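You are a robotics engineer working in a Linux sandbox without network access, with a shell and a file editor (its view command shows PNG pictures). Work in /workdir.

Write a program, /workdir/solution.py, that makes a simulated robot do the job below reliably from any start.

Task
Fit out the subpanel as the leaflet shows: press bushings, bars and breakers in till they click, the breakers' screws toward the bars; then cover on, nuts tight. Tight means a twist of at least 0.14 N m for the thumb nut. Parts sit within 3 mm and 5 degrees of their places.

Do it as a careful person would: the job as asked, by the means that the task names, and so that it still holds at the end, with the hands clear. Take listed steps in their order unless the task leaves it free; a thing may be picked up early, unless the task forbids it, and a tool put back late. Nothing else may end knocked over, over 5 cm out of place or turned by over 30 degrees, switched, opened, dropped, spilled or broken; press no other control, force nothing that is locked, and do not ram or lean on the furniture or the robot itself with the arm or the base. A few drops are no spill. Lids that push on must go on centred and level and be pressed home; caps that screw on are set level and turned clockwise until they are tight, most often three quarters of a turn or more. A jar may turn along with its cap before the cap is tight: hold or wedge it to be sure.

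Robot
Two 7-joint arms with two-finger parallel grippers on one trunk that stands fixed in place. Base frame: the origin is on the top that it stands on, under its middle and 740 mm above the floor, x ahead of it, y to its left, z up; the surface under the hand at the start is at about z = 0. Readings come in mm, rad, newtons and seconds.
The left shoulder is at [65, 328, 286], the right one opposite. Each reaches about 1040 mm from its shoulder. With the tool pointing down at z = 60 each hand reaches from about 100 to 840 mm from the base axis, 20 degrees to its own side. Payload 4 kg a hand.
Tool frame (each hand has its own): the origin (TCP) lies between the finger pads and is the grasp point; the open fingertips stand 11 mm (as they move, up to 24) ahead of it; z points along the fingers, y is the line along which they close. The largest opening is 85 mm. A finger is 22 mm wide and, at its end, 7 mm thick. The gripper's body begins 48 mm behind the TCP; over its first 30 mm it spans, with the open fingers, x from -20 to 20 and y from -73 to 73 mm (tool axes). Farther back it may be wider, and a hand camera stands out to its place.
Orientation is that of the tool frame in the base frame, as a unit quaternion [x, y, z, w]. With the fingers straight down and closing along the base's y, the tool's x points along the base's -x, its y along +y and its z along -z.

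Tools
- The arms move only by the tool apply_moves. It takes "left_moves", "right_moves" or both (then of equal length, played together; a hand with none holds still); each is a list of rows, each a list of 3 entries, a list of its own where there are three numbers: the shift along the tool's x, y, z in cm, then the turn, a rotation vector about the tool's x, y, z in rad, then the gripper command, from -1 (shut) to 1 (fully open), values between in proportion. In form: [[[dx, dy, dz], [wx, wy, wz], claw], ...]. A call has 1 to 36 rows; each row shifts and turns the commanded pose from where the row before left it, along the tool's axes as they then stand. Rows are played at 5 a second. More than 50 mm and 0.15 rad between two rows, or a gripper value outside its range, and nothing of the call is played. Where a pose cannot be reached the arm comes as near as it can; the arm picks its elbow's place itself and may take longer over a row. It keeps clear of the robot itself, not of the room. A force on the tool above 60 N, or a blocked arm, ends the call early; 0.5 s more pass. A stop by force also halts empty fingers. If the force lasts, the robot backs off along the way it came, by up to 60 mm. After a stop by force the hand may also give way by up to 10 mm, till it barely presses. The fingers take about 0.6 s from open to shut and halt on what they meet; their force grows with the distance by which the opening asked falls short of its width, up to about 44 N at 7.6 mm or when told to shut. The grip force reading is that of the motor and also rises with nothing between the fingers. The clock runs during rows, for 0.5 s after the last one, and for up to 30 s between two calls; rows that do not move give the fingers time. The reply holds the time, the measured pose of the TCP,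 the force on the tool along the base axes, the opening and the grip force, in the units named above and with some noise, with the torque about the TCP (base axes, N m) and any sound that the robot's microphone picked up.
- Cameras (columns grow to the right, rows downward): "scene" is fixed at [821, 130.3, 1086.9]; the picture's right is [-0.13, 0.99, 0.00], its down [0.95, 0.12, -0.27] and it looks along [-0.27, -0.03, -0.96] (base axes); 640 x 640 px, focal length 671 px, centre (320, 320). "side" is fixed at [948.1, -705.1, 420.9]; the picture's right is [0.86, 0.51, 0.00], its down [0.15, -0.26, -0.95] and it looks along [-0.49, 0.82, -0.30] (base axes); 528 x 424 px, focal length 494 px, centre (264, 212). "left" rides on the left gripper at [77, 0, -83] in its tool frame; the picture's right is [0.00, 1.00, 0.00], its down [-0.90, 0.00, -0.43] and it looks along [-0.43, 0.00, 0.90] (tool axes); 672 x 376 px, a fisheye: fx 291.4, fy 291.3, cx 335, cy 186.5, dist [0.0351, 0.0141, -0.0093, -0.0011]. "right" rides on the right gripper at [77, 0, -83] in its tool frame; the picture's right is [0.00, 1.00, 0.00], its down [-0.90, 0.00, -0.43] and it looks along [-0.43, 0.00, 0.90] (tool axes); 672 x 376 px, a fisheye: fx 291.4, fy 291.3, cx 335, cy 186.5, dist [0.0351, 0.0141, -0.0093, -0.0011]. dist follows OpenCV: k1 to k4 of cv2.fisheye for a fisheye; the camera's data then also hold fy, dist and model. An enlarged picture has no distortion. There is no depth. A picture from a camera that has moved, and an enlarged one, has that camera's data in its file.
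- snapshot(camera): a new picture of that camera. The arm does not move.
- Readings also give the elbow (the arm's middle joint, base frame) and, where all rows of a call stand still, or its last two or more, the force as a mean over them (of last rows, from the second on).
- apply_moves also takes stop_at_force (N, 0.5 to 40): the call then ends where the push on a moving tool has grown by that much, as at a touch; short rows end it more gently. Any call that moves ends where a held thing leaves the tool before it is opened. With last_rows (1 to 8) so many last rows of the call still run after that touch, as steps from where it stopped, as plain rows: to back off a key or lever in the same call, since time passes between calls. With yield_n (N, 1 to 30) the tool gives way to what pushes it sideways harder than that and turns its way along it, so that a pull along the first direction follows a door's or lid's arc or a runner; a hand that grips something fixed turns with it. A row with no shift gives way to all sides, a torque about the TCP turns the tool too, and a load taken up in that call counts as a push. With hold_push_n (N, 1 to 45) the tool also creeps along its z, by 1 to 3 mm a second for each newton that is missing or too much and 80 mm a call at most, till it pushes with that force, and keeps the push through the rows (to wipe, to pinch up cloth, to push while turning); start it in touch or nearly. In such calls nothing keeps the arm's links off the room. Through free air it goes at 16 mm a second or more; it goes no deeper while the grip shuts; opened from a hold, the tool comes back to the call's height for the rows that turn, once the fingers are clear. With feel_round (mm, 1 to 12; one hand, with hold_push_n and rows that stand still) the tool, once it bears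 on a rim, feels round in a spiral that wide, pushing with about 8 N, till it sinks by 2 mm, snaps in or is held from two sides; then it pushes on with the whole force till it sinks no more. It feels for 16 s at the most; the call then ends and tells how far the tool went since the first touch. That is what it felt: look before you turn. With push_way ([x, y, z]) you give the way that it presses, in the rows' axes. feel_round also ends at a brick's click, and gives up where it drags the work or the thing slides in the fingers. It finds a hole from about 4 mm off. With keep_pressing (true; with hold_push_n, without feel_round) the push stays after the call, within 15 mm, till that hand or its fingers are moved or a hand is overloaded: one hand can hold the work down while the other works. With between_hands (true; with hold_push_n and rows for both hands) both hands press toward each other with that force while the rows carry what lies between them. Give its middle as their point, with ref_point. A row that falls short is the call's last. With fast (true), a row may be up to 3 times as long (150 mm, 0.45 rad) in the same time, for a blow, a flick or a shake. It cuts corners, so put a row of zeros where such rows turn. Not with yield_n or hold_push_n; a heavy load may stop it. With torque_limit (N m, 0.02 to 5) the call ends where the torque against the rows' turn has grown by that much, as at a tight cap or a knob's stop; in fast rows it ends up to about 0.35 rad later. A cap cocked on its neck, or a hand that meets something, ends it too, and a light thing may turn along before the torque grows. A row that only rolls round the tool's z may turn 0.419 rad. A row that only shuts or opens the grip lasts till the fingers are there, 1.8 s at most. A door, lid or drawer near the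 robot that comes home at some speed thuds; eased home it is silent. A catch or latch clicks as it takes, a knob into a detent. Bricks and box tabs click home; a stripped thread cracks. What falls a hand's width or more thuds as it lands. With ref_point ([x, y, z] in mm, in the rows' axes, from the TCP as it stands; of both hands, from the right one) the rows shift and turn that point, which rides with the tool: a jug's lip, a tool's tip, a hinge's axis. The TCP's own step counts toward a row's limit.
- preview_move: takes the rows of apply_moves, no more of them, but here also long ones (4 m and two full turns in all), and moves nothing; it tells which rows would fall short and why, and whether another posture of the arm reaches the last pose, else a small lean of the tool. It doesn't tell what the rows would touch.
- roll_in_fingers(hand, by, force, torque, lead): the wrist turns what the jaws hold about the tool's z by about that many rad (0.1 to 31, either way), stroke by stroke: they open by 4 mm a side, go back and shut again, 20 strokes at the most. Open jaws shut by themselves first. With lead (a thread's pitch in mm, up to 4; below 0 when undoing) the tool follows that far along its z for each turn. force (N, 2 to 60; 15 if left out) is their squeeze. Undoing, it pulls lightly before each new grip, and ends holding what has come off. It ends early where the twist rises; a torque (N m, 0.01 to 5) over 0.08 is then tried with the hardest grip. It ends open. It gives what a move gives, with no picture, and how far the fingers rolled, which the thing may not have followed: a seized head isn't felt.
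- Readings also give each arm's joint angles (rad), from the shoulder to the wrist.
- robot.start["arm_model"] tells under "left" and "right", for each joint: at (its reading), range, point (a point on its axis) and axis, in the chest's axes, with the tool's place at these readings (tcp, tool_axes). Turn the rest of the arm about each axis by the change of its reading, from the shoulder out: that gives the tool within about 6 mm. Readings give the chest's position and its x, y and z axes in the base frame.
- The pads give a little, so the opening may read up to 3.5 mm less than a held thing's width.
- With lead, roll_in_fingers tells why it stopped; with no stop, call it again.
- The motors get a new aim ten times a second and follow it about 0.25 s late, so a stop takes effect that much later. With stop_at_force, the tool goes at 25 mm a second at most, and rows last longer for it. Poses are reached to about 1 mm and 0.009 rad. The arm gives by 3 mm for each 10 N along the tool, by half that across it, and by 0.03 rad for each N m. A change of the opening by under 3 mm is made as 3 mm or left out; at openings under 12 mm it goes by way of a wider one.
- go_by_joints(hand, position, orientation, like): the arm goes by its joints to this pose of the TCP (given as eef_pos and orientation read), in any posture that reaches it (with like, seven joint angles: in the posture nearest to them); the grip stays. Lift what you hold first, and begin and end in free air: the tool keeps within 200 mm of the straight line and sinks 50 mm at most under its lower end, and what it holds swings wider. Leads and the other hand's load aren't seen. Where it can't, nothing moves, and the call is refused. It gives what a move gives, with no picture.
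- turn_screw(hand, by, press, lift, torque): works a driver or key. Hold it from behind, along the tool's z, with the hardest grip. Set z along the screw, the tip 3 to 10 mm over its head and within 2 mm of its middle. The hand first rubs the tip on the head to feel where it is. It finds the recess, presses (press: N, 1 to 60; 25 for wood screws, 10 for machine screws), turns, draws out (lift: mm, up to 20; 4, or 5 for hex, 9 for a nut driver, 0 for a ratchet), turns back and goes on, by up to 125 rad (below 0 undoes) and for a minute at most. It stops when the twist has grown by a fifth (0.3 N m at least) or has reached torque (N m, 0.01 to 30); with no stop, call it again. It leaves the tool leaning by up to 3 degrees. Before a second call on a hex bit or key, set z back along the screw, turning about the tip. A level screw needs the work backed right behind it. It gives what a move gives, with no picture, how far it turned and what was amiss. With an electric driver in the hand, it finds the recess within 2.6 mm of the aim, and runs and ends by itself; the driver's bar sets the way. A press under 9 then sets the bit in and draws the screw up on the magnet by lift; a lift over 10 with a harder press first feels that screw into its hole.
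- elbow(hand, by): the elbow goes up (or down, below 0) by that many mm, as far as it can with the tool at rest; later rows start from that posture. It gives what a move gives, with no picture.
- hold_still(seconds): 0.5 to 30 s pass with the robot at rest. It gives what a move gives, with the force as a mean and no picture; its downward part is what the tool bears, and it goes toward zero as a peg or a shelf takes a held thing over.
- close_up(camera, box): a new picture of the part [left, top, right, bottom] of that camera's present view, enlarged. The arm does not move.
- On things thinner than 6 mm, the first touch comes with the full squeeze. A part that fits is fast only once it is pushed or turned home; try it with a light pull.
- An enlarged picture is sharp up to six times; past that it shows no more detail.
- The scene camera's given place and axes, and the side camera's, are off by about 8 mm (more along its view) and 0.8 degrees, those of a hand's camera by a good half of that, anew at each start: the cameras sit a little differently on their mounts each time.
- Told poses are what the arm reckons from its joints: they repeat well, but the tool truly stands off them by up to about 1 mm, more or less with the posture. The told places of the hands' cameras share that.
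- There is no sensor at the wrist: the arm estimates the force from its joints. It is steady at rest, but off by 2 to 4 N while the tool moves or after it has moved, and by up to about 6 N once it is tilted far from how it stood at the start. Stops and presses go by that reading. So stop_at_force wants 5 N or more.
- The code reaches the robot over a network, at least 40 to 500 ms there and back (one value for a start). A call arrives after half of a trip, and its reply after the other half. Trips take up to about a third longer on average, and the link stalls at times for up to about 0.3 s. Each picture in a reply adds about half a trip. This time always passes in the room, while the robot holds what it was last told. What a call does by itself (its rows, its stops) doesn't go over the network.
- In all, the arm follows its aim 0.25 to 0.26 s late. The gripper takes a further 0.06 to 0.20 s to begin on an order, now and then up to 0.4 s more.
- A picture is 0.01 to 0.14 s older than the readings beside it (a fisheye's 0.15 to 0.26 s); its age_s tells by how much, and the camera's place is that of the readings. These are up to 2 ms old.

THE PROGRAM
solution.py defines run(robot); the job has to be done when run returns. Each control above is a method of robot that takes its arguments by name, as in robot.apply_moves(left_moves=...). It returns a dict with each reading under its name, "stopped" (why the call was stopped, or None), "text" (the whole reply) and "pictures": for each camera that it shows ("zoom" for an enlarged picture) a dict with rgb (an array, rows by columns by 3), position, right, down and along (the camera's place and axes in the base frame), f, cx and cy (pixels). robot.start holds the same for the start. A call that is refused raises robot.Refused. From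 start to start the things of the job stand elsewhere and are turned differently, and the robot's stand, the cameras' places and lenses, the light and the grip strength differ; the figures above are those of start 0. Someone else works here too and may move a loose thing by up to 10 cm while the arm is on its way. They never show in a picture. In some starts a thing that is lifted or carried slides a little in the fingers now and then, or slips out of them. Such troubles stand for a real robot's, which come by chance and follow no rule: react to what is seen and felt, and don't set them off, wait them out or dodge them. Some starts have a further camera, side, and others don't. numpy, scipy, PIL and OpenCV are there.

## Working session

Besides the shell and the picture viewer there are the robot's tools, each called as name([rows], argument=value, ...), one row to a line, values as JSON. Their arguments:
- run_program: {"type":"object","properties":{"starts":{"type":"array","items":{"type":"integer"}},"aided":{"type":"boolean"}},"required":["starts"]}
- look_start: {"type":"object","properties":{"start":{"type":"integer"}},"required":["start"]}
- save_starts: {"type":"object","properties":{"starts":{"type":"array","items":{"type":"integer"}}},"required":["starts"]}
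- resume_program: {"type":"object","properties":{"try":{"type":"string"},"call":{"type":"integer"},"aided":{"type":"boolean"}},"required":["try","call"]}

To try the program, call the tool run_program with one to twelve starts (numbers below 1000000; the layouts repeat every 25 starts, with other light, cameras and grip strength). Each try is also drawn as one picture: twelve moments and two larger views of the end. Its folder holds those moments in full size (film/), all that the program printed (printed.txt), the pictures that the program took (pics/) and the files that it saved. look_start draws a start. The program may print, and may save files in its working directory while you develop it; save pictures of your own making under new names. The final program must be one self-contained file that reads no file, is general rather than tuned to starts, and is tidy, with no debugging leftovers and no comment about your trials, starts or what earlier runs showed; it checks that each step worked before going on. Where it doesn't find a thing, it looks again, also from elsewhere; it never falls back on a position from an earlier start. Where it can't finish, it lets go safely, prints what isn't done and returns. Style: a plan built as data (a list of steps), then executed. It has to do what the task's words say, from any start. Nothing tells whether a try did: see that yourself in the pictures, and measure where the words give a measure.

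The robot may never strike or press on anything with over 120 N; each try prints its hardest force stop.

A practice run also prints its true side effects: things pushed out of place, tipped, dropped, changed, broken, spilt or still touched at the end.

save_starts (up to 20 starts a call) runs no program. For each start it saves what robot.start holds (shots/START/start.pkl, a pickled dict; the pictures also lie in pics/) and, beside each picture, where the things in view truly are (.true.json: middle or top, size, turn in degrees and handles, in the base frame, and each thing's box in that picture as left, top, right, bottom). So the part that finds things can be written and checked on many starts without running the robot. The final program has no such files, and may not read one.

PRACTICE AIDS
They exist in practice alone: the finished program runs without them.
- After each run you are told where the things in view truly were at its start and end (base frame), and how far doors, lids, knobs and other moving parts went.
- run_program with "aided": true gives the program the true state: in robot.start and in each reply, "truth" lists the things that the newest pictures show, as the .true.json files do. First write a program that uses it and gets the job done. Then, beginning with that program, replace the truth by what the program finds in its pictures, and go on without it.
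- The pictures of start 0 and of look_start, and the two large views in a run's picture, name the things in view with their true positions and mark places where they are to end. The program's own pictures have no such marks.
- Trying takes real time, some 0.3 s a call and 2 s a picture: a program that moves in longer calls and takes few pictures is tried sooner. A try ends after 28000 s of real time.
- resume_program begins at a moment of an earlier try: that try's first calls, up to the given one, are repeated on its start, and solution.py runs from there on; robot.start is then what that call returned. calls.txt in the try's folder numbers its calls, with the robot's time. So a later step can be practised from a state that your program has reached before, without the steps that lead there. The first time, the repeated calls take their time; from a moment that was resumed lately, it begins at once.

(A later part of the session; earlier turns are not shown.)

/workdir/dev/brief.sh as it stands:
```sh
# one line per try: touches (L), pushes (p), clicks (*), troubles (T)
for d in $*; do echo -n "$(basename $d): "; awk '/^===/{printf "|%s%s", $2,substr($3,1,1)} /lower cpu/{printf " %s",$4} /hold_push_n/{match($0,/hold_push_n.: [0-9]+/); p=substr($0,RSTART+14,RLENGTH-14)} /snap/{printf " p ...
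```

run_program(starts=[12,13,16,17,22,23,24,2,3,9,14,15], aided=true)

```text
start 12: the program ran to its end; ended at 1683 s after 682 calls; force stops 0; side effects: none; picture: runs/023_start12/film.png
truly, at the start (base frame, mm): subpanel cover middle [606.0, -175.0, 36.0], turned -135.0 degrees; cable bushing middle [636.0, 28.0, 22.0], turned 108.0 degrees; cable bushing middle [566.0, 85.0, 22.0], turned 135.0 degrees; cable bushing middle [523.0, 127.0, 22.0], turned 135.0 degrees; neutral terminal bar middle [368.0, 278.0, 21.0], turned 61.0 degrees; ground terminal bar middle [277.0, 303.0, 21.0], turned 51.0 degrees; double breaker middle [149.0, 149.0, 39.0], turned -7.0 degrees; grey single breaker middle [223.0, 117.0, 47.0], turned 135.0 degrees; black single breaker middle [156.0, 279.0, 21.0], turned 135.0 degrees; black single breaker middle [239.0, 64.0, 26.0], turned -17.0 degrees; white single breaker middle [350.0, 153.0, 26.0], turned 142.0 degrees; grey single breaker middle [214.0, 330.0, 22.0], turned 135.0 degrees; black single breaker middle [219.0, 243.0, 26.0], turned -52.0 degrees; thumb nut middle [515.0, 77.0, 20.0], turned 101.0 degrees; thumb nut middle [424.0, 199.0, 20.0], turned -88.0 degrees; leaflet middle [265.0, -226.0, 133.0], turned 134.0 degrees
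truly, at the end (base frame, mm): subpanel cover middle [415.0, -13.0, 80.0], turned -45.0 degrees; cable bushing middle [335.0, -27.0, 24.0], turned 93.0 degrees; cable bushing middle [377.0, -70.0, 24.0], turned 111.0 degrees; cable bushing middle [419.0, -113.0, 24.0], turned 112.0 degrees; neutral terminal bar middle [485.0, 16.0, 32.0], turned -45.0 degrees; ground terminal bar middle [414.0, 87.0, 32.0], turned -45.0 degrees; double breaker middle [468.0, -66.0, 59.0], turned 135.0 degrees; grey single breaker middle [441.0, -39.0, 59.0], turned 135.0 degrees; black single breaker middle [352.0, 52.0, 59.0], turned 135.0 degrees; black single breaker middle [406.0, -2.0, 59.0], turned 135.0 degrees; white single breaker middle [388.0, 16.0, 59.0], turned 135.0 degrees; grey single breaker middle [370.0, 34.0, 59.0], turned 135.0 degrees; black single breaker middle [424.0, -20.0, 59.0], turned 135.0 degrees; thumb nut middle [549.0, -31.0, 77.0], turned 80.0 degrees; thumb nut middle [280.0, 8.0, 77.0], turned -106.0 degrees
truly, parts that move: flat sample box left front ear turns from 90 (shut) to 0 (open) degrees: -0 at the start, -0 to -0 on the way, -0 at the end; flat sample box inner wall turns from 90 (shut) to 0 (open) degrees: 0 at the start, 0 to 0 on the way, 0 at the end; flat sample box wall top turns from 90 (shut) to 0 (open) degrees: -0 at the start, -0 to -0 on the way, -0 at the end; flat sample box front wall turns from 90 (shut) to 0 (open) degrees: -0 at the start, -0 to -0 on the way, -0 at the end
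205 #91 bushing 2: the left hand shut to 0.0 mm, not on the bushing
1051 #538 15 A breaker in slot 8: stopped in row 12 (right hand): the held thing left the tool; the commanded pose is now the measured one
1682 #682 The subpanel is fitted out.

start 13: the program ran to its end; ended at 1306 s after 594 calls; force stops 0; side effects: none; picture: runs/023_start13/film.png
truly, at the start (base frame, mm): subpanel cover middle [250.0, -182.0, 36.0], turned 135.0 degrees; cable bushing middle [437.0, -240.0, 22.0], turned -22.0 degrees; cable bushing middle [528.0, -121.0, 22.0], turned -98.0 degrees; cable bushing middle [563.0, -54.0, 22.0], turned -21.0 degrees; neutral terminal bar middle [666.0, 23.0, 21.0], turned -62.0 degrees; ground terminal bar middle [782.0, 58.0, 17.0], turned -156.0 degrees; double breaker middle [597.0, 258.0, 47.0], turned 45.0 degrees; grey single breaker middle [541.0, 202.0, 47.0], turned 45.0 degrees; black single breaker middle [659.0, 196.0, 26.0], turned -4.0 degrees; black single breaker middle [523.0, 157.0, 26.0], turned -154.0 degrees; white single breaker middle [590.0, 74.0, 47.0], turned 45.0 degrees; grey single breaker middle [686.0, 289.0, 20.0], turned 24.0 degrees; black single breaker middle [629.0, 113.0, 47.0], turned 45.0 degrees; thumb nut middle [467.0, -187.0, 20.0], turned 81.0 degrees; thumb nut middle [627.0, -23.0, 20.0], turned 45.0 degrees; subpanel box middle [414.0, 11.0, 49.0], turned 45.0 degrees
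truly, at the end (base frame, mm): subpanel cover middle [414.0, 10.0, 80.0], turned 45.0 degrees; cable bushing middle [355.0, 48.0, 24.0], turned -20.0 degrees; cable bushing middle [398.0, 91.0, 24.0], turned -82.0 degrees; cable bushing middle [313.0, 6.0, 24.0], turned -157.0 degrees; neutral terminal bar middle [442.0, -59.0, 32.0], turned -135.0 degrees; ground terminal bar middle [512.0, 12.0, 32.0], turned -135.0 degrees; double breaker middle [360.0, -43.0, 59.0], turned 45.0 degrees; grey single breaker middle [387.0, -16.0, 59.0], turned 45.0 degrees; black single breaker middle [477.0, 74.0, 59.0], turned 45.0 degrees; black single breaker middle [423.0, 20.0, 59.0], turned 45.0 degrees; white single breaker middle [441.0, 38.0, 59.0], turned 45.0 degrees; grey single breaker middle [459.0, 56.0, 59.0], turned 45.0 degrees; black single breaker middle [405.0, 2.0, 59.0], turned 45.0 degrees; thumb nut middle [432.0, 145.0, 77.0], turned 59.0 degrees; thumb nut middle [396.0, -124.0, 77.0], turned 24.0 degrees
1067 #554 thumb nut 2: the right hand shut to 0.0 mm, not on the nut
1306 #594 The subpanel is fitted out.

start 16: the program ran to its end; ended at 1473 s after 723 calls; force stops 0; side effects: none; picture: runs/023_start16/film.png
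truly, at the start (base frame, mm): subpanel cover middle [250.0, -182.0, 36.0], turned 135.0 degrees; cable bushing middle [459.0, -156.0, 22.0], turned 177.0 degrees; cable bushing middle [523.0, -144.0, 22.0], turned 81.0 degrees; cable bushing middle [458.0, -225.0, 22.0], turned 150.0 degrees; neutral terminal bar middle [676.0, 65.0, 21.0], turned -133.0 degrees; ground terminal bar middle [791.0, 199.0, 7.0], turned -37.0 degrees; double breaker middle [597.0, 258.0, 47.0], turned 45.0 degrees; grey single breaker middle [516.0, 313.0, 22.0], turned 135.0 degrees; black single breaker middle [632.0, 164.0, 26.0], turned -38.0 degrees; black single breaker middle [534.0, 152.0, 26.0], turned 177.0 degrees; white single breaker middle [590.0, 74.0, 47.0], turned 45.0 degrees; grey single breaker middle [707.0, 191.0, 47.0], turned 45.0 degrees; black single breaker middle [703.0, 295.0, 12.0], turned 37.0 degrees; thumb nut middle [632.0, -44.0, 20.0], turned -114.0 degrees; thumb nut middle [712.0, 31.0, 20.0], turned 12.0 degrees; leaflet middle [240.0, 195.0, 133.0], turned 46.0 degrees
truly, at the end (base frame, mm): subpanel cover middle [414.0, 12.0, 80.0], turned 45.0 degrees; cable bushing middle [313.0, 6.0, 24.0], turned 156.0 degrees; cable bushing middle [398.0, 91.0, 24.0], turned 96.0 degrees; cable bushing middle [355.0, 49.0, 24.0], turned 163.0 degrees; neutral terminal bar middle [442.0, -59.0, 32.0], turned 45.0 degrees; ground terminal bar middle [512.0, 12.0, 32.0], turned 45.0 degrees; double breaker middle [360.0, -43.0, 59.0], turned 45.0 degrees; grey single breaker middle [459.0, 56.0, 59.0], turned 45.0 degrees; black single breaker middle [423.0, 20.0, 59.0], turned 45.0 degrees; black single breaker middle [477.0, 74.0, 59.0], turned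 45.0 degrees; white single breaker middle [441.0, 38.0, 59.0], turned 45.0 degrees; grey single breaker middle [387.0, -16.0, 59.0], turned 45.0 degrees; black single breaker middle [405.0, 2.0, 59.0], turned 45.0 degrees; thumb nut middle [432.0, 145.0, 77.0], turned -133.0 degrees; thumb nut middle [396.0, -123.0, 77.0], turned 3.0 degrees
1473 #723 The subpanel is fitted out.

start 17: the program ran to its end; ended at 1698 s after 700 calls; force stops 0; side effects: none; picture: runs/023_start17/film.png
truly, at the start (base frame, mm): subpanel cover middle [250.0, -182.0, 36.0], turned 135.0 degrees; cable bushing middle [618.0, -20.0, 22.0], turned 85.0 degrees; cable bushing middle [540.0, -88.0, 22.0], turned -152.0 degrees; cable bushing middle [442.0, -223.0, 22.0], turned 152.0 degrees; neutral terminal bar middle [703.0, 116.0, 21.0], turned -40.0 degrees; ground terminal bar middle [777.0, 74.0, 21.0], turned 43.0 degrees; double breaker middle [597.0, 258.0, 47.0], turned 45.0 degrees; grey single breaker middle [521.0, 301.0, 23.0], turned 135.0 degrees; black single breaker middle [721.0, 192.0, 26.0], turned 39.0 degrees; black single breaker middle [514.0, 176.0, 26.0], turned -140.0 degrees; white single breaker middle [590.0, 74.0, 47.0], turned 45.0 degrees; grey single breaker middle [677.0, 281.0, 20.0], turned 45.0 degrees; black single breaker middle [629.0, 113.0, 47.0], turned 45.0 degrees; thumb nut middle [494.0, -157.0, 20.0], turned 137.0 degrees; thumb nut middle [449.0, -139.0, 20.0], turned 66.0 degrees; subpanel box middle [414.0, 11.0, 49.0], turned 45.0 degrees
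truly, at the end (base frame, mm): subpanel cover middle [415.0, 12.0, 80.0], turned 45.0 degrees; cable bushing middle [313.0, 6.0, 24.0], turned -22.0 degrees; cable bushing middle [398.0, 91.0, 24.0], turned -134.0 degrees; cable bushing middle [356.0, 48.0, 24.0], turned 170.0 degrees; neutral terminal bar middle [442.0, -59.0, 32.0], turned 45.0 degrees; ground terminal bar middle [513.0, 11.0, 32.0], turned 45.0 degrees; double breaker middle [361.0, -43.0, 59.0], turned 45.0 degrees; grey single breaker middle [459.0, 56.0, 59.0], turned 45.0 degrees; black single breaker middle [477.0, 74.0, 59.0], turned 45.0 degrees; black single breaker middle [423.0, 20.0, 59.0], turned 45.0 degrees; white single breaker middle [441.0, 38.0, 59.0], turned 45.0 degrees; grey single breaker middle [388.0, -16.0, 59.0], turned 45.0 degrees; black single breaker middle [405.0, 2.0, 59.0], turned 45.0 degrees; thumb nut middle [433.0, 145.0, 77.0], turned 119.0 degrees; thumb nut middle [396.0, -124.0, 77.0], turned 48.0 degrees
1049 #527 15 A breaker in slot 8: stopped in row 8 (left hand): the held thing left the tool; the commanded pose is now the measured one
1698 #700 The subpanel is fitted out.

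start 22: the program ran to its end; ended at 558 s after 328 calls; force stops 0; side effects: none; picture: runs/023_start22/film.png
truly, at the start (base frame, mm): subpanel cover middle [250.0, -182.0, 36.0], turned 135.0 degrees; cable bushing middle [438.0, -225.0, 22.0], turned -49.0 degrees; cable bushing middle [402.0, -263.0, 22.0], turned -171.0 degrees; cable bushing middle [516.0, -127.0, 22.0], turned 62.0 degrees; neutral terminal bar middle [714.0, 39.0, 21.0], turned 14.0 degrees; ground terminal bar middle [808.0, 70.0, 7.0], turned 33.0 degrees; double breaker middle [597.0, 258.0, 47.0], turned 45.0 degrees; grey single breaker middle [541.0, 202.0, 47.0], turned 45.0 degrees; black single breaker middle [677.0, 296.0, 16.0], turned 38.0 degrees; black single breaker middle [502.0, 163.0, 47.0], turned 45.0 degrees; white single breaker middle [590.0, 74.0, 47.0], turned 45.0 degrees; grey single breaker middle [648.0, 181.0, 26.0], turned -135.0 degrees; black single breaker middle [629.0, 113.0, 47.0], turned 45.0 degrees; thumb nut middle [687.0, 108.0, 20.0], turned -138.0 degrees; thumb nut middle [557.0, -33.0, 20.0], turned -49.0 degrees; subpanel box middle [414.0, 11.0, 49.0], turned 45.0 degrees
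truly, at the end (base frame, mm): subpanel cover middle [250.0, -182.0, 36.0], turned 135.0 degrees; cable bushing middle [355.0, 48.0, 24.0], turned 3.0 degrees; cable bushing middle [398.0, 91.0, 24.0], turned -156.0 degrees; cable bushing middle [313.0, 6.0, 24.0], turned -43.0 degrees; neutral terminal bar middle [442.0, -59.0, 32.0], turned 45.0 degrees; ground terminal bar middle [808.0, 70.0, 7.0], turned 33.0 degrees; double breaker middle [597.0, 258.0, 47.0], turned 45.0 degrees; grey single breaker middle [541.0, 202.0, 47.0], turned 45.0 degrees; black single breaker middle [677.0, 297.0, 16.0], turned 38.0 degrees; black single breaker middle [502.0, 163.0, 47.0], turned 45.0 degrees; white single breaker middle [590.0, 75.0, 47.0], turned 45.0 degrees; grey single breaker middle [648.0, 181.0, 26.0], turned -136.0 degrees; black single breaker middle [629.0, 113.0, 47.0], turned 45.0 degrees; thumb nut middle [687.0, 108.0, 20.0], turned -138.0 degrees; thumb nut middle [557.0, -33.0, 20.0], turned -49.0 degrees
45 #19 getting ready: the left camera's pictures of the panel disagree
248 #139 bushing 3: stopped in row 4 (right hand): the held thing left the tool; the commanded pose is now the measured one
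378 #227 ground bar: no ground bar can be taken
395 #236 ground bar: no ground bar can be taken
412 #246 ground bar: no ground bar can be taken
426 #254 ground bar: no ground bar can be taken
443 #264 ground bar: no ground bar can be taken
460 #274 ground bar: no ground bar can be taken
477 #283 ground bar: no ground bar can be taken
492 #291 ground bar: no ground bar can be taken
508 #301 ground bar: no ground bar can be taken
522 #309 ground bar: no ground bar can be taken
537 #318 ground bar: no ground bar can be taken
550 #326 ground bar: no ground bar can be taken
558 #328 Not done: ground bar, 60 A breaker in slot 1, 20 A breaker in slot 3, 15 A breaker in slot 4, 15 A breaker in slot 5, 30 A breaker

start 23: the program ran to its end; ended at 695 s after 365 calls; force stops 0; side effects: none; picture: runs/023_start23/film.png
truly, at the start (base frame, mm): subpanel cover middle [250.0, -182.0, 36.0], turned 135.0 degrees; cable bushing middle [405.0, -280.0, 22.0], turned -64.0 degrees; cable bushing middle [677.0, 16.0, 22.0], turned 11.0 degrees; cable bushing middle [482.0, -182.0, 22.0], turned 86.0 degrees; neutral terminal bar middle [639.0, -41.0, 21.0], turned -58.0 degrees; ground terminal bar middle [765.0, 200.0, 7.0], turned 146.0 degrees; double breaker middle [597.0, 258.0, 47.0], turned 45.0 degrees; grey single breaker middle [518.0, 192.0, 26.0], turned -13.0 degrees; black single breaker middle [686.0, 160.0, 26.0], turned 67.0 degrees; black single breaker middle [520.0, 312.0, 22.0], turned 135.0 degrees; white single breaker middle [655.0, 62.0, 26.0], turned 119.0 degrees; grey single breaker middle [736.0, 278.0, 12.0], turned -60.0 degrees; black single breaker middle [606.0, 134.0, 26.0], turned -132.0 degrees; thumb nut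 middle [581.0, -5.0, 20.0], turned -107.0 degrees; thumb nut middle [540.0, 126.0, 20.0], turned 152.0 degrees; subpanel box middle [414.0, 11.0, 49.0], turned 45.0 degrees
truly, at the end (base frame, mm): subpanel cover middle [250.0, -182.0, 36.0], turned 135.0 degrees; cable bushing middle [355.0, 48.0, 24.0], turned -42.0 degrees; cable bushing middle [398.0, 91.0, 24.0], turned -139.0 degrees; cable bushing middle [313.0, 6.0, 24.0], turned 129.0 degrees; neutral terminal bar middle [441.0, -59.0, 32.0], turned -135.0 degrees; ground terminal bar middle [765.0, 200.0, 7.0], turned 146.0 degrees; double breaker middle [597.0, 258.0, 47.0], turned 45.0 degrees; grey single breaker middle [518.0, 192.0, 26.0], turned -14.0 degrees; black single breaker middle [686.0, 160.0, 26.0], turned 67.0 degrees; black single breaker middle [519.0, 312.0, 22.0], turned 135.0 degrees; white single breaker middle [655.0, 62.0, 26.0], turned 119.0 degrees; grey single breaker middle [470.0, -174.0, 26.0], turned 134.0 degrees; black single breaker middle [606.0, 134.0, 26.0], turned -132.0 degrees; thumb nut middle [581.0, -5.0, 20.0], turned -107.0 degrees; thumb nut middle [540.0, 126.0, 20.0], turned 152.0 degrees
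468 #232 ground bar: no ground bar can be taken
487 #244 ground bar: no ground bar can be taken
504 #254 ground bar: no ground bar can be taken
523 #264 ground bar: no ground bar can be taken
544 #276 ground bar: no ground bar can be taken
562 #287 ground bar: no ground bar can be taken
590 #304 ground bar: the ground bar lies otherwise than it seemed
607 #314 ground bar: no ground bar can be taken
626 #326 ground bar: no ground bar can be taken
643 #336 ground bar: no ground bar can be taken
664 #349 ground bar: the ground bar lies otherwise than it seemed
686 #362 ground bar: no ground bar can be taken
695 #365 Not done: ground bar, 60 A breaker in slot 1, 20 A breaker in slot 3, 15 A breaker in slot 4, 15 A breaker in slot 5, 30 A breaker

start 24: the program ran to its end; ended at 527 s after 294 calls; force stops 0; side effects: none; picture: runs/023_start24/film.png
truly, at the start (base frame, mm): subpanel cover middle [455.0, -302.0, 36.0], turned -180.0 degrees; cable bushing middle [628.0, -205.0, 22.0], turned 142.0 degrees; cable bushing middle [569.0, -83.0, 22.0], turned -128.0 degrees; cable bushing middle [610.0, -30.0, 22.0], turned 90.0 degrees; neutral terminal bar middle [632.0, 163.0, 21.0], turned 17.0 degrees; ground terminal bar middle [666.0, 241.0, 7.0], turned 90.0 degrees; double breaker middle [390.0, 255.0, 47.0], turned 90.0 degrees; grey single breaker middle [390.0, 175.0, 47.0], turned 90.0 degrees; black single breaker middle [426.0, 353.0, 18.0], turned 63.0 degrees; black single breaker middle [390.0, 120.0, 47.0], turned 90.0 degrees; white single breaker middle [515.0, 120.0, 47.0], turned 90.0 degrees; grey single breaker middle [535.0, 344.0, 12.0], turned 131.0 degrees; black single breaker middle [515.0, 175.0, 47.0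], turned 90.0 degrees; thumb nut middle [576.0, 102.0, 20.0], turned -97.0 degrees; thumb nut middle [570.0, 219.0, 20.0], turned -166.0 degrees; subpanel box middle [435.0, -50.0, 49.0], turned 90.0 degrees
truly, at the end (base frame, mm): subpanel cover middle [455.0, -302.0, 36.0], turned -180.0 degrees; cable bushing middle [367.0, -5.0, 24.0], turned -157.0 degrees; cable bushing middle [367.0, -65.0, 24.0], turned -121.0 degrees; cable bushing middle [367.0, -125.0, 24.0], turned 28.0 degrees; neutral terminal bar middle [504.0, -80.0, 32.0], turned -90.0 degrees; ground terminal bar middle [666.0, 241.0, 7.0], turned 90.0 degrees; double breaker middle [390.0, 255.0, 47.0], turned 90.0 degrees; grey single breaker middle [390.0, 175.0, 47.0], turned 90.0 degrees; black single breaker middle [426.0, 353.0, 18.0], turned 63.0 degrees; black single breaker middle [390.0, 120.0, 47.0], turned 90.0 degrees; white single breaker middle [515.0, 120.0, 47.0], turned 90.0 degrees; grey single breaker middle [535.0, 344.0, 12.0], turned 131.0 degrees; black single breaker middle [515.0, 175.0, 47.0], turned 90.0 degrees; thumb nut middle [576.0, 102.0, 20.0], turned -97.0 degrees; thumb nut middle [570.0, 219.0, 20.0], turned -166.0 degrees
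335 #179 ground bar: no ground bar can be taken
351 #189 ground bar: no ground bar can be taken
367 #199 ground bar: no ground bar can be taken
384 #210 ground bar: no ground bar can be taken
402 #221 ground bar: no ground bar can be taken
421 #234 ground bar: no ground bar can be taken
437 #245 ground bar: no ground bar can be taken
456 #256 ground bar: no ground bar can be taken
475 #266 ground bar: no ground bar can be taken
491 #275 ground bar: no ground bar can be taken
507 #284 ground bar: no ground bar can be taken
519 #292 ground bar: no ground bar can be taken
527 #294 Not done: ground bar, 60 A breaker in slot 1, 20 A breaker in slot 3, 15 A breaker in slot 4, 15 A breaker in slot 5, 30 A breaker

start 2: the program ran to its end; ended at 1953 s after 949 calls; force stops 0; side effects: none; picture: runs/023_start2/film.png
truly, at the start (base frame, mm): subpanel cover middle [285.0, -146.0, 36.0], turned 135.0 degrees; cable bushing middle [499.0, -174.0, 22.0], turned -77.0 degrees; cable bushing middle [656.0, -1.0, 22.0], turned -36.0 degrees; cable bushing middle [410.0, -244.0, 22.0], turned -30.0 degrees; neutral terminal bar middle [743.0, 60.0, 21.0], turned -178.0 degrees; ground terminal bar middle [804.0, 169.0, 21.0], turned -161.0 degrees; double breaker middle [633.0, 294.0, 47.0], turned 45.0 degrees; grey single breaker middle [555.0, 350.0, 21.0], turned 135.0 degrees; black single breaker middle [760.0, 275.0, 21.0], turned 45.0 degrees; black single breaker middle [537.0, 198.0, 47.0], turned 45.0 degrees; white single breaker middle [599.0, 119.0, 26.0], turned 50.0 degrees; grey single breaker middle [685.0, 338.0, 21.0], turned 45.0 degrees; black single breaker middle [697.0, 193.0, 26.0], turned -111.0 degrees; thumb nut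 middle [549.0, -45.0, 20.0], turned -62.0 degrees; thumb nut middle [598.0, -18.0, 20.0], turned -19.0 degrees; leaflet middle [273.0, 219.0, 133.0], turned 44.0 degrees
truly, at the end (base frame, mm): subpanel cover middle [452.0, 44.0, 80.0], turned 46.0 degrees; cable bushing middle [351.0, 38.0, 24.0], turned -68.0 degrees; cable bushing middle [435.0, 124.0, 24.0], turned -21.0 degrees; cable bushing middle [393.0, 81.0, 24.0], turned -10.0 degrees; neutral terminal bar middle [481.0, -25.0, 32.0], turned 46.0 degrees; ground terminal bar middle [550.0, 46.0, 32.0], turned 46.0 degrees; double breaker middle [399.0, -10.0, 59.0], turned 46.0 degrees; grey single breaker middle [496.0, 90.0, 59.0], turned 46.0 degrees; black single breaker middle [514.0, 108.0, 59.0], turned 46.0 degrees; black single breaker middle [443.0, 35.0, 59.0], turned 46.0 degrees; white single breaker middle [479.0, 72.0, 59.0], turned 46.0 degrees; grey single breaker middle [426.0, 17.0, 59.0], turned 46.0 degrees; black single breaker middle [461.0, 53.0, 59.0], turned 46.0 degrees; thumb nut middle [436.0, -90.0, 77.0], turned -75.0 degrees; thumb nut middle [468.0, 179.0, 77.0], turned -33.0 degrees
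truly, parts that move: flat sample box inner wall turns from 90 (shut) to 0 (open) degrees: 0 at the start, 0 to 0 on the way, 0 at the end
706 #388 15 A breaker in slot 5: stopped in row 4 (left hand): the held thing left the tool; the commanded pose is now the measured one
1220 #708 cover: the cover does not go into its place
1412 #854 cover: stopped in row 2 (right hand): the held thing left the tool; the commanded pose is now the measured one
1953 #949 The subpanel is fitted out.

start 3: the program ran to its end; ended at 1553 s after 750 calls; force stops 0; side effects: none; picture: runs/023_start3/film.png
truly, at the start (base frame, mm): subpanel cover middle [455.0, -202.0, 36.0], turned -180.0 degrees; cable bushing middle [633.0, -112.0, 22.0], turned 122.0 degrees; cable bushing middle [610.0, 10.0, 22.0], turned 90.0 degrees; cable bushing middle [629.0, -169.0, 22.0], turned -143.0 degrees; neutral terminal bar middle [572.0, 81.0, 21.0], turned 77.0 degrees; ground terminal bar middle [669.0, 335.0, 7.0], turned -93.0 degrees; double breaker middle [390.0, 355.0, 47.0], turned 90.0 degrees; grey single breaker middle [390.0, 275.0, 47.0], turned 90.0 degrees; black single breaker middle [514.0, 369.0, 47.0], turned -91.0 degrees; black single breaker middle [390.0, 220.0, 47.0], turned 90.0 degrees; white single breaker middle [515.0, 220.0, 47.0], turned 90.0 degrees; grey single breaker middle [522.0, 427.0, 22.0], turned 90.0 degrees; black single breaker middle [430.0, 453.0, 12.0], turned 102.0 degrees; thumb nut middle [571.0, 291.0, 20.0], turned 57.0 degrees; thumb nut middle [569.0, 9.0, 20.0], turned -156.0 degrees; subpanel box middle [435.0, 50.0, 49.0], turned 90.0 degrees
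truly, at the end (base frame, mm): subpanel cover middle [435.0, 50.0, 80.0], turned -90.0 degrees; cable bushing middle [367.0, 35.0, 24.0], turned -174.0 degrees; cable bushing middle [367.0, 95.0, 24.0], turned 112.0 degrees; cable bushing middle [367.0, -25.0, 24.0], turned -75.0 degrees; neutral terminal bar middle [504.0, 20.0, 32.0], turned 90.0 degrees; ground terminal bar middle [504.0, 120.0, 32.0], turned 90.0 degrees; double breaker middle [435.0, -26.0, 59.0], turned 90.0 degrees; grey single breaker middle [435.0, 12.0, 59.0], turned 90.0 degrees; black single breaker middle [435.0, 38.0, 59.0], turned 90.0 degrees; black single breaker middle [435.0, 63.0, 59.0], turned 90.0 degrees; white single breaker middle [435.0, 88.0, 59.0], turned 90.0 degrees; grey single breaker middle [435.0, 114.0, 59.0], turned 90.0 degrees; black single breaker middle [435.0, 139.0, 59.0], turned 90.0 degrees; thumb nut middle [353.0, 158.0, 77.0], turned 45.0 degrees; thumb nut middle [517.0, -58.0, 77.0], turned -171.0 degrees; scrap tray middle [300.0, 495.0, 13.0], turned 90.0 degrees
231 #113 bushing 3: stopped in row 1 (left hand): the held thing left the tool; the commanded pose is now the measured one
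386 #217 ground bar: stopped in row 5 (left hand): the held thing left the tool; the commanded pose is now the measured one
1033 #651 cover: the cover does not go into its place
1553 #750 The subpanel is fitted out.

start 9: the program ran to its end; ended at 1324 s after 632 calls; force stops 0; side effects: none; picture: runs/023_start9/film.png
truly, at the start (base frame, mm): subpanel cover middle [455.0, -202.0, 36.0], turned -180.0 degrees; cable bushing middle [616.0, 11.0, 22.0], turned -100.0 degrees; cable bushing middle [568.0, -73.0, 22.0], turned -171.0 degrees; cable bushing middle [610.0, 70.0, 22.0], turned 90.0 degrees; neutral terminal bar middle [610.0, 255.0, 25.0], turned 90.0 degrees; ground terminal bar middle [662.0, 251.0, 18.0], turned 139.0 degrees; double breaker middle [340.0, 361.0, 39.0], turned -3.0 degrees; grey single breaker middle [375.0, 268.0, 26.0], turned 95.0 degrees; black single breaker middle [515.0, 330.0, 47.0], turned 90.0 degrees; black single breaker middle [390.0, 220.0, 47.0], turned 90.0 degrees; white single breaker middle [515.0, 220.0, 47.0], turned 90.0 degrees; grey single breaker middle [515.0, 385.0, 47.0], turned 90.0 degrees; black single breaker middle [517.0, 464.0, 12.0], turned -65.0 degrees; thumb nut middle [628.0, 146.0, 20.0], turned -42.0 degrees; thumb nut middle [532.0, 284.0, 20.0], turned -50.0 degrees; subpanel box middle [435.0, 50.0, 49.0], turned 90.0 degrees
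truly, at the end (base frame, mm): subpanel cover middle [434.0, 50.0, 80.0], turned -90.0 degrees; cable bushing middle [367.0, 35.0, 24.0], turned -158.0 degrees; cable bushing middle [366.0, 95.0, 24.0], turned -130.0 degrees; cable bushing middle [367.0, -25.0, 24.0], turned 23.0 degrees; neutral terminal bar middle [504.0, 20.0, 32.0], turned -90.0 degrees; ground terminal bar middle [503.0, 120.0, 32.0], turned 90.0 degrees; double breaker middle [435.0, -26.0, 59.0], turned 90.0 degrees; grey single breaker middle [434.0, 114.0, 59.0], turned 90.0 degrees; black single breaker middle [435.0, 37.0, 59.0], turned 90.0 degrees; black single breaker middle [434.0, 63.0, 59.0], turned 90.0 degrees; white single breaker middle [434.0, 88.0, 59.0], turned 90.0 degrees; grey single breaker middle [435.0, 12.0, 59.0], turned 90.0 degrees; black single breaker middle [434.0, 139.0, 59.0], turned 90.0 degrees; thumb nut middle [517.0, -58.0, 77.0], turned 148.0 degrees; thumb nut middle [352.0, 158.0, 77.0], turned -64.0 degrees; scrap tray middle [300.0, 495.0, 13.0], turned 90.0 degrees
1010 #549 thumb nut 2: stopped in row 4 (left hand): the held thing left the tool; the commanded pose is now the measured one
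1045 #580 thumb nut 2: the nut is upside down
1324 #632 The subpanel is fitted out.

start 14: the program ran to its end; ended at 1260 s after 584 calls; force stops 0; side effects: none; picture: runs/023_start14/film.png
truly, at the start (base frame, mm): subpanel cover middle [455.0, -102.0, 36.0], turned -180.0 degrees; cable bushing middle [593.0, 48.0, 22.0], turned -171.0 degrees; cable bushing middle [621.0, 218.0, 22.0], turned 109.0 degrees; cable bushing middle [568.0, 164.0, 22.0], turned -154.0 degrees; neutral terminal bar middle [576.0, 442.0, 21.0], turned -114.0 degrees; ground terminal bar middle [549.0, 552.0, 7.0], turned -66.0 degrees; double breaker middle [390.0, 455.0, 47.0], turned 90.0 degrees; grey single breaker middle [390.0, 375.0, 47.0], turned 90.0 degrees; black single breaker middle [490.0, 400.0, 26.0], turned -62.0 degrees; black single breaker middle [390.0, 320.0, 47.0], turned 90.0 degrees; white single breaker middle [515.0, 320.0, 47.0], turned 90.0 degrees; grey single breaker middle [493.0, 505.0, 26.0], turned 49.0 degrees; black single breaker middle [426.0, 545.0, 20.0], turned 90.0 degrees; thumb nut middle [570.0, 227.0, 20.0], turned 101.0 degrees; thumb nut middle [583.0, 357.0, 20.0], turned 53.0 degrees; leaflet middle [172.0, 33.0, 133.0], turned 91.0 degrees
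truly, at the end (base frame, mm): subpanel cover middle [435.0, 150.0, 80.0], turned -90.0 degrees; cable bushing middle [367.0, 195.0, 24.0], turned -111.0 degrees; cable bushing middle [367.0, 75.0, 24.0], turned 48.0 degrees; cable bushing middle [367.0, 135.0, 24.0], turned -158.0 degrees; neutral terminal bar middle [504.0, 121.0, 32.0], turned -90.0 degrees; ground terminal bar middle [504.0, 221.0, 32.0], turned -90.0 degrees; double breaker middle [435.0, 74.0, 59.0], turned 90.0 degrees; grey single breaker middle [435.0, 112.0, 59.0], turned 90.0 degrees; black single breaker middle [435.0, 163.0, 59.0], turned 90.0 degrees; black single breaker middle [435.0, 138.0, 59.0], turned 90.0 degrees; white single breaker middle [435.0, 189.0, 59.0], turned 90.0 degrees; grey single breaker middle [435.0, 214.0, 59.0], turned 90.0 degrees; black single breaker middle [435.0, 239.0, 59.0], turned 90.0 degrees; thumb nut middle [518.0, 43.0, 77.0], turned 93.0 degrees; thumb nut middle [353.0, 258.0, 77.0], turned 37.0 degrees; scrap tray middle [300.0, 595.0, 13.0], turned 90.0 degrees
1260 #584 The subpanel is fitted out.

start 15: the program ran to its end; ended at 1417 s after 609 calls; force stops 0; side effects: none; picture: runs/023_start15/film.png
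truly, at the start (base frame, mm): subpanel cover middle [250.0, -182.0, 36.0], turned 135.0 degrees; cable bushing middle [449.0, -190.0, 22.0], turned 167.0 degrees; cable bushing middle [508.0, -100.0, 22.0], turned 104.0 degrees; cable bushing middle [398.0, -278.0, 22.0], turned 40.0 degrees; neutral terminal bar middle [715.0, 64.0, 21.0], turned 112.0 degrees; ground terminal bar middle [616.0, -140.0, 11.0], turned -169.0 degrees; double breaker middle [597.0, 258.0, 47.0], turned 45.0 degrees; grey single breaker middle [496.0, 300.0, 21.0], turned 135.0 degrees; black single breaker middle [649.0, 183.0, 26.0], turned -22.0 degrees; black single breaker middle [533.0, 202.0, 26.0], turned 136.0 degrees; white single breaker middle [590.0, 74.0, 47.0], turned 45.0 degrees; grey single breaker middle [710.0, 294.0, 12.0], turned 112.0 degrees; black single breaker middle [629.0, 113.0, 47.0], turned 45.0 degrees; thumb nut middle [461.0, -140.0, 20.0], turned 143.0 degrees; thumb nut middle [538.0, -54.0, 20.0], turned 35.0 degrees; leaflet middle [219.0, 191.0, 133.0], turned 40.0 degrees
truly, at the end (base frame, mm): subpanel cover middle [414.0, 9.0, 80.0], turned 45.0 degrees; cable bushing middle [356.0, 48.0, 24.0], turned -166.0 degrees; cable bushing middle [313.0, 5.0, 24.0], turned 113.0 degrees; cable bushing middle [398.0, 90.0, 24.0], turned 56.0 degrees; neutral terminal bar middle [442.0, -60.0, 32.0], turned 45.0 degrees; ground terminal bar middle [513.0, 11.0, 32.0], turned -135.0 degrees; double breaker middle [360.0, -44.0, 59.0], turned 45.0 degrees; grey single breaker middle [387.0, -17.0, 59.0], turned 45.0 degrees; black single breaker middle [477.0, 73.0, 59.0], turned 45.0 degrees; black single breaker middle [423.0, 19.0, 59.0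], turned 45.0 degrees; white single breaker middle [441.0, 37.0, 59.0], turned 45.0 degrees; grey single breaker middle [459.0, 55.0, 59.0], turned 45.0 degrees; black single breaker middle [405.0, 1.0, 59.0], turned 45.0 degrees; thumb nut middle [433.0, 144.0, 77.0], turned 127.0 degrees; thumb nut middle [396.0, -124.0, 77.0], turned 12.0 degrees
1416 #609 The subpanel is fitted out.
```

```bash
cd /workdir; for s in 22 23 24; do echo "--- $s"; grep -v '^  #' runs/023_start$s/log.txt | grep -n -i 'ground' | head -14 | cut -c1-220; done
```

```text
--- 22
15:      new ground [808.  72.   7.] up[ 0 10 -1] yaw-13 s0.77
72:=== ground bar at 363 s, #217, real 898
78:@226 discover cpu0 lead ground [807.  73.   7.] up[ 0 10 -1] yaw-13 s0.89 -> ground [805.  73.   7.] up[ 0 10 -1] yaw-12 s0.73*
79:@225 hunt cpu0 ground bar:0
81:PRINT ground bar: no ground bar can be taken
82:=== ground bar at 387 s, #229, real 947
88:@235 discover cpu0 lead ground [805.  73.   7.] up[ 0 10 -1] yaw-12 s0.73 -> ground [808.  72.   7.] up[ 0 10 -1] yaw-13 s0.88*
89:@234 hunt cpu0 ground bar:0
91:PRINT ground bar: no ground bar can be taken
92:=== ground bar at 405 s, #239, real 984
98:@245 discover cpu0 lead ground [808.  72.   7.] up[ 0 10 -1] yaw-13 s0.88 -> ground [807.  70.   7.] up[ 0 10 -1] yaw-12 s0.73*
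99:@244 hunt cpu0 ground bar:0
101:PRINT ground bar: no ground bar can be taken
102:=== ground bar at 418 s, #247, real 1013
--- 23
13:      new ground [766. 196.   7.] up[ 0 10 -1] yaw101 s0.82
66:=== ground bar at 402 s, #196, real 989
79:@231 discover cpu0 lead ground [766. 197.   7.] up[ 0 10 -1] yaw101 s0.84 -> ground [768. 197.   7.] up[ 0 10 -1] yaw101 s0.87*
80:@230 hunt cpu0 ground bar:0
82:PRINT ground bar: no ground bar can be taken
83:=== ground bar at 477 s, #235, real 1138
89:@243 discover cpu0 lead ground [768. 197.   7.] up[ 0 10 -1] yaw101 s0.87 -> ground [766. 197.   7.] up[ 0 10 -1] yaw101 s0.89*
90:@241 hunt cpu0 ground bar:0
92:PRINT ground bar: no ground bar can be taken
93:=== ground bar at 495 s, #246, real 1175
99:@253 discover cpu0 lead ground [766. 197.   7.] up[ 0 10 -1] yaw101 s0.89 -> ground [766. 198.   7.] up[ 0 10 -1] yaw101 s0.89*
100:@252 hunt cpu0 ground bar:0
102:PRINT ground bar: no ground bar can be taken
103:=== ground bar at 513 s, #256, real 1211
--- 24
14:      new ground [667. 241.   7.] up[ 0 10 -1] yaw1 s0.77
62:=== ground bar at 322 s, #171, real 775
68:@178 discover cpu0 lead ground [668. 241.   7.] up[ 0 10 -1] yaw0 s0.85 -> ground [668. 240.   7.] up[ 0 10 -1] yaw-0 s0.87*
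69:@177 hunt cpu0 ground bar:0
71:PRINT ground bar: no ground bar can be taken
72:=== ground bar at 342 s, #181, real 804
78:@188 discover cpu0 lead ground [668. 240.   7.] up[ 0 10 -1] yaw-0 s0.87 -> ground [668. 241.   7.] up[ 0 10 -1] yaw0 s0.90*
79:@186 hunt cpu0 ground bar:0
81:PRINT ground bar: no ground bar can be taken
82:=== ground bar at 358 s, #191, real 828
88:@198 discover cpu0 lead ground [668. 241.   7.] up[ 0 10 -1] yaw0 s0.90 -> ground [668. 241.   7.] up[ 0 10 -1] yaw0 s0.86*
89:@196 hunt cpu1 ground bar:0
91:PRINT ground bar: no ground bar can be taken
92:=== ground bar at 376 s, #202, real 864
```

```bash
cd /workdir; bash dev/brief.sh runs/023_start{12,13,16,17,2,3,9,14,15} | cut -c1-700; cat dev/rp.py
```

```text
023_start12: |bushing1 1.2 p24*|bushing2 T|bushing2 3.4 p15*|bushing3 1.6 (True) p30*|neutralb 2.6 p32*|groundb 3.6 p24*|60A 0.8 p32*|20A 1.4 p24*|15A 1.1 p32*|15A 1.2 p32*|30A 2.7 p15*|20A -4.1 1.0 p24*|15A T|15A 1.1 p15*|covera -1.0 (True)|thumbn 5.0 (True)|thumbn 3.8 (True) T
023_start13: |bushing1 1.1 p24*|bushing2 1.4 p24*|bushing3 1.5 p24*|neutralb 1.8 p24*|groundb 2.8 p24*|60A 0.6 p32*|20A 2.4 p24*|15A 1.2 p24*|15A 3.2 p15*|30A 2.8 p32*|20A 0.5 p24*|15A 3.4 p15*|covera -1.4 (True)|thumbn 5.4 (True)|thumbn T|thumbn 5.5 (True) T
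023_start16: |bushing1 1.6 p24*|bushing2 1.7 (True) p30*|bushing3 1.3 (True) p30*|neutralb 2.6 p32*|groundb -3.1 2.4 p15*|60A 3.2 p32*|20A 3.4 p15*|15A p* -1.8|15A 3.6 p24*|30A 4.6 4.7 4.4 4.7 4.9 4.2 p15*|20A -0.1 p15*|15A 2.9 p24*|covera 11.2 11.5 11.4 11.9 11.4 11.5 11.6 11.9 12.2 11.6 12.2 12.0 11.4 12.1 -1.8 (True)|thumbn 4.9 (True)|thumbn -2.9 9.9 9.7 9.8 10.0 9.6 9.7 3.1 (True) T
023_start17: |bushing1 1.1 p15*|bushing2 1.2 p24*|bushing3 0.8 (True) p30*|neutralb 3.1 p24*|groundb 3.0 p32*|60A 0.8 (True) p30*|20A 3.7 6.1 3.7 p24*|15A 2.6 p24*|15A 1.5 p24*|30A 3.4 p32*|20A -1.9 2.7 p24*|15A T|15A p* -1.8|covera 10.5 10.7 10.7 10.9 10.0 10.6 10.6 11.2 10.6 10.5 11.4 10.6 -2.4 (True)|thumbn 4.3 (True)|thumbn 3.5 (True) T
023_start2: |bushing1 0.9 p24*|bushing2 1.2 p24*|bushing3 0.7 p24*|neutralb 3.4 p15*|groundb 2.4 (True) p30*|60A 0.9 p32*|20A 3.2 p15*|15A 3.9 5.6 3.5 p32*|15A T|15A 2.7 p15*|30A 3.4 p24*|20A 2.4 p24*|15A 2.9 p24*|covera 11.6 11.7 12.2 12.8 15.0 16.3 15.1 15.6 14.9 15.6 15.2 15.3 15.7 15.6 15.5 15.4 15.0 15.6 13.8 14.0 14.0 13.7 13.8 13.9 13.8 14.0 13.9 13.9 13.7 14.0 13.5 14.0 13.9 13.9 14.0 13.9 T 5.9|covera 23.7 23.7 23.4 23.5 22.7 22.8 23.5 23.2 23.1 24.6 23.1 22.7 22.4 23.3 23.6 24.2 22.9 23.1 24.5 24.7 24.8 25.7 25.2 25.5 25.6 25.6 25.8 26.3 25.8 26.3 26.2 26.4 26.2 26.2 26.5 26.5 T|covera 6.1 0.7 (True)|thumbn 3.1 (True)|thumbn 3.2 (True) T
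023_start3: |bushing1 0.7 p24*|bushing2 0.7 p15*|bushing3 T|bushing3 1.5 p24*|neutralb 2.6 p32*|groundb T|groundb 1.7 p32*|60A 0.1 p24*|20A 1.5 p24*|15A 1.1 p24*|15A 2.8 p32*|30A p* 0.0|20A 2.2 p24*|15A 0.6 p15*|covera 4.9 7.5 5.0 5.1 4.8 4.9 4.7 4.8 5.7 6.4 4.7 4.8 4.8 5.2 4.9 4.6 5.4 4.6 12.9 12.8 13.2 12.9 12.8 13.0 12.9 12.8 12.7 12.7 13.2 12.9 12.9 12.9 12.8 12.9 12.9 12.8 T 8.6|covera -1.1 (True)|thumbn 2.4 (True)|thumbn 2.3 (True) T
023_start9: |bushing1 1.0 p15*|bushing2 1.3 p15*|bushing3 1.4 (True) p30*|neutralb 2.6 p32*|groundb 3.2 p24*|60A 1.3 p32*|20A 3.5 p15*|15A 2.2 p24*|15A 0.9 p24*|30A 2.0 p32*|20A 0.3 p15*|15A 0.2 p24*|covera -0.5 (True)|thumbn 3.7 (True)|thumbn T|thumbn 0.1 T -4.1|thumbn 5.4 (True) T
023_start14: |bushing1 0.8 p24*|bushing2 1.3 p15*|bushing3 1.6 (True) p30*|neutralb 2.3 p15*|groundb 2.5 p15*|60A 0.9 p32*|20A 1.4 p24*|15A 4.3 6.8 4.9 4.6 p15*|15A 1.0 p24*|30A 4.1 p32*|20A 2.9 p15*|15A 2.3 p15*|covera -1.0 (True)|thumbn 9.4 10.6 9.3 3.8 (True)|thumbn 5.1 (True) T
023_start15: |bushing1 1.2 p24*|bushing2 1.5 (True) p30*|bushing3 1.8 p15*|neutralb 3.0 p24*|groundb 2.8 p32*|60A 1.6 p32*|20A 0.0 p15*|15A 2.5 p24*|15A 2.7 p32*|30A 2.9 p24*|20A 0.4 p24*|15A 2.6 p24*|covera 12.1 12.7 12.9 12.1 12.9 -0.1 (True)|thumbn 4.8 (True)|thumbn 3.5 (True) T
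"""Replays recorded moments: job=at(run,n,name) gives a Job whose robot answers with the recorded replies from call n+1."""
from lib import *
import lib
np.set_printoptions(precision=1)
_C={}
def rec(run):
    if run not in _C:
        R=records(f'../runs/{run}/rec.pkl'); _C[run]=(R[0][2],{r[1]:r for r in R if r[0]=='reply'},[r for r in R if r[0]=='state'])
    return _C[run]
@lru_cache(None)
def files(run):
    R=rec(run)[1]; ns=[n for n in R if R[n][3].get('pictures')]
    fs=sorted(glob.glob(f'../runs/{run}/pics/*.png'),key=lambda f:int(os.path.basename(f).split('_')[0])); fs=[f for f in fs if int(os.path.basename(f).split('_')[0])]
    return dict(zip(ns,fs[-len(ns):] if len(fs)>len(ns)+1 else fs))
def reply(run,n):
    x=dict(rec(run)[1][n][3]); x['pictures']={c:dict(p,rgb=np.array(Image.open(files(run)[n]).convert('RGB'))) for c,p in x.get('pictures',{}).items()}
    return x
class Replay:
    class Refused(Exception): pass
    def __init__(s,run,n): s.run,s.n,s.start=run,n,rec(run)[0]
    def __getattr__(s,name):
        def f(**k):
            s.n+=1; assert rec(s.run)[1][s.n][2]==name,(name,s.n); return reply(s.run,s.n)
        return f
def moments(run,name): return [r[1] for r in rec(run)[2] if r[2]==name]
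def at(run,n,name):
    _,_,_,args,s=[r for r in rec(run)[2] if r[1]==n and r[2]==name][-1]; j=Job(Replay(run,n)); W=j.world
    W.loose=[Part(KINDS[k],f,c) for k,f,c in s['loose']]; W.ghosts=[Part(NUT,pose(g-NUT.shape.middle)) for g in s['ghosts']]; W.seats=[(KINDS[k],f) for k,f in s['seats']]; W.panel,W.bench=s['panel'],s['bench']
    j.cameras.mounts.update(s['mounts']); j.held={h:Grip(KINDS[k],f,w,st) for h,(k,f,w,st) in s['held'].items()}
    j.step=next((p for p in PLAN if p.name==s['step']),None); j.failures=list(s['failures']); j.rig.asked=dict(s['asked']); j.rig.reading=s['reading']
    W.leads=[Part(KINDS[k],f,c) for k,f,c in s.get('leads',[])]; W.lifted={KINDS[k] for k in s.get('lifted',[])}; j.rig.clicks=s.get('clicks',0)
    j.args=[Part(KINDS[a[1]],a[2],a[3]) if isinstance(a,tuple) and a[0]=='lead' else W.loose[a[1]] if isinstance(a,tuple) and a[0]=='part' else KINDS[a[1]] if isinstance(a,tuple) and a[0]=='kind' else a for a in args]
    ov=lambda k:View('scene',reply(run,k)['pictures']['scene'],j.cameras.mounts)
    if s.get('overview'): W.overview=ov(s['overview'])
    for k,m,fs in s.get('before',[]): W.before={KINDS[k]:(ov(m),[Part(KINDS[k],f) for f in fs])}; W.change=differences(W.before[KINDS[k]][0],W.overview)
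    look=j.cameras.look; j.views=[]
    j.cameras.look=lambda *a:(j.views.append(look(*a)),j.views[-1])[1]
    return j
def diff(a,b): v=as_six(inverse(a)@b); return '%s %s'%(v[:3],v[3:]/DEG)
```

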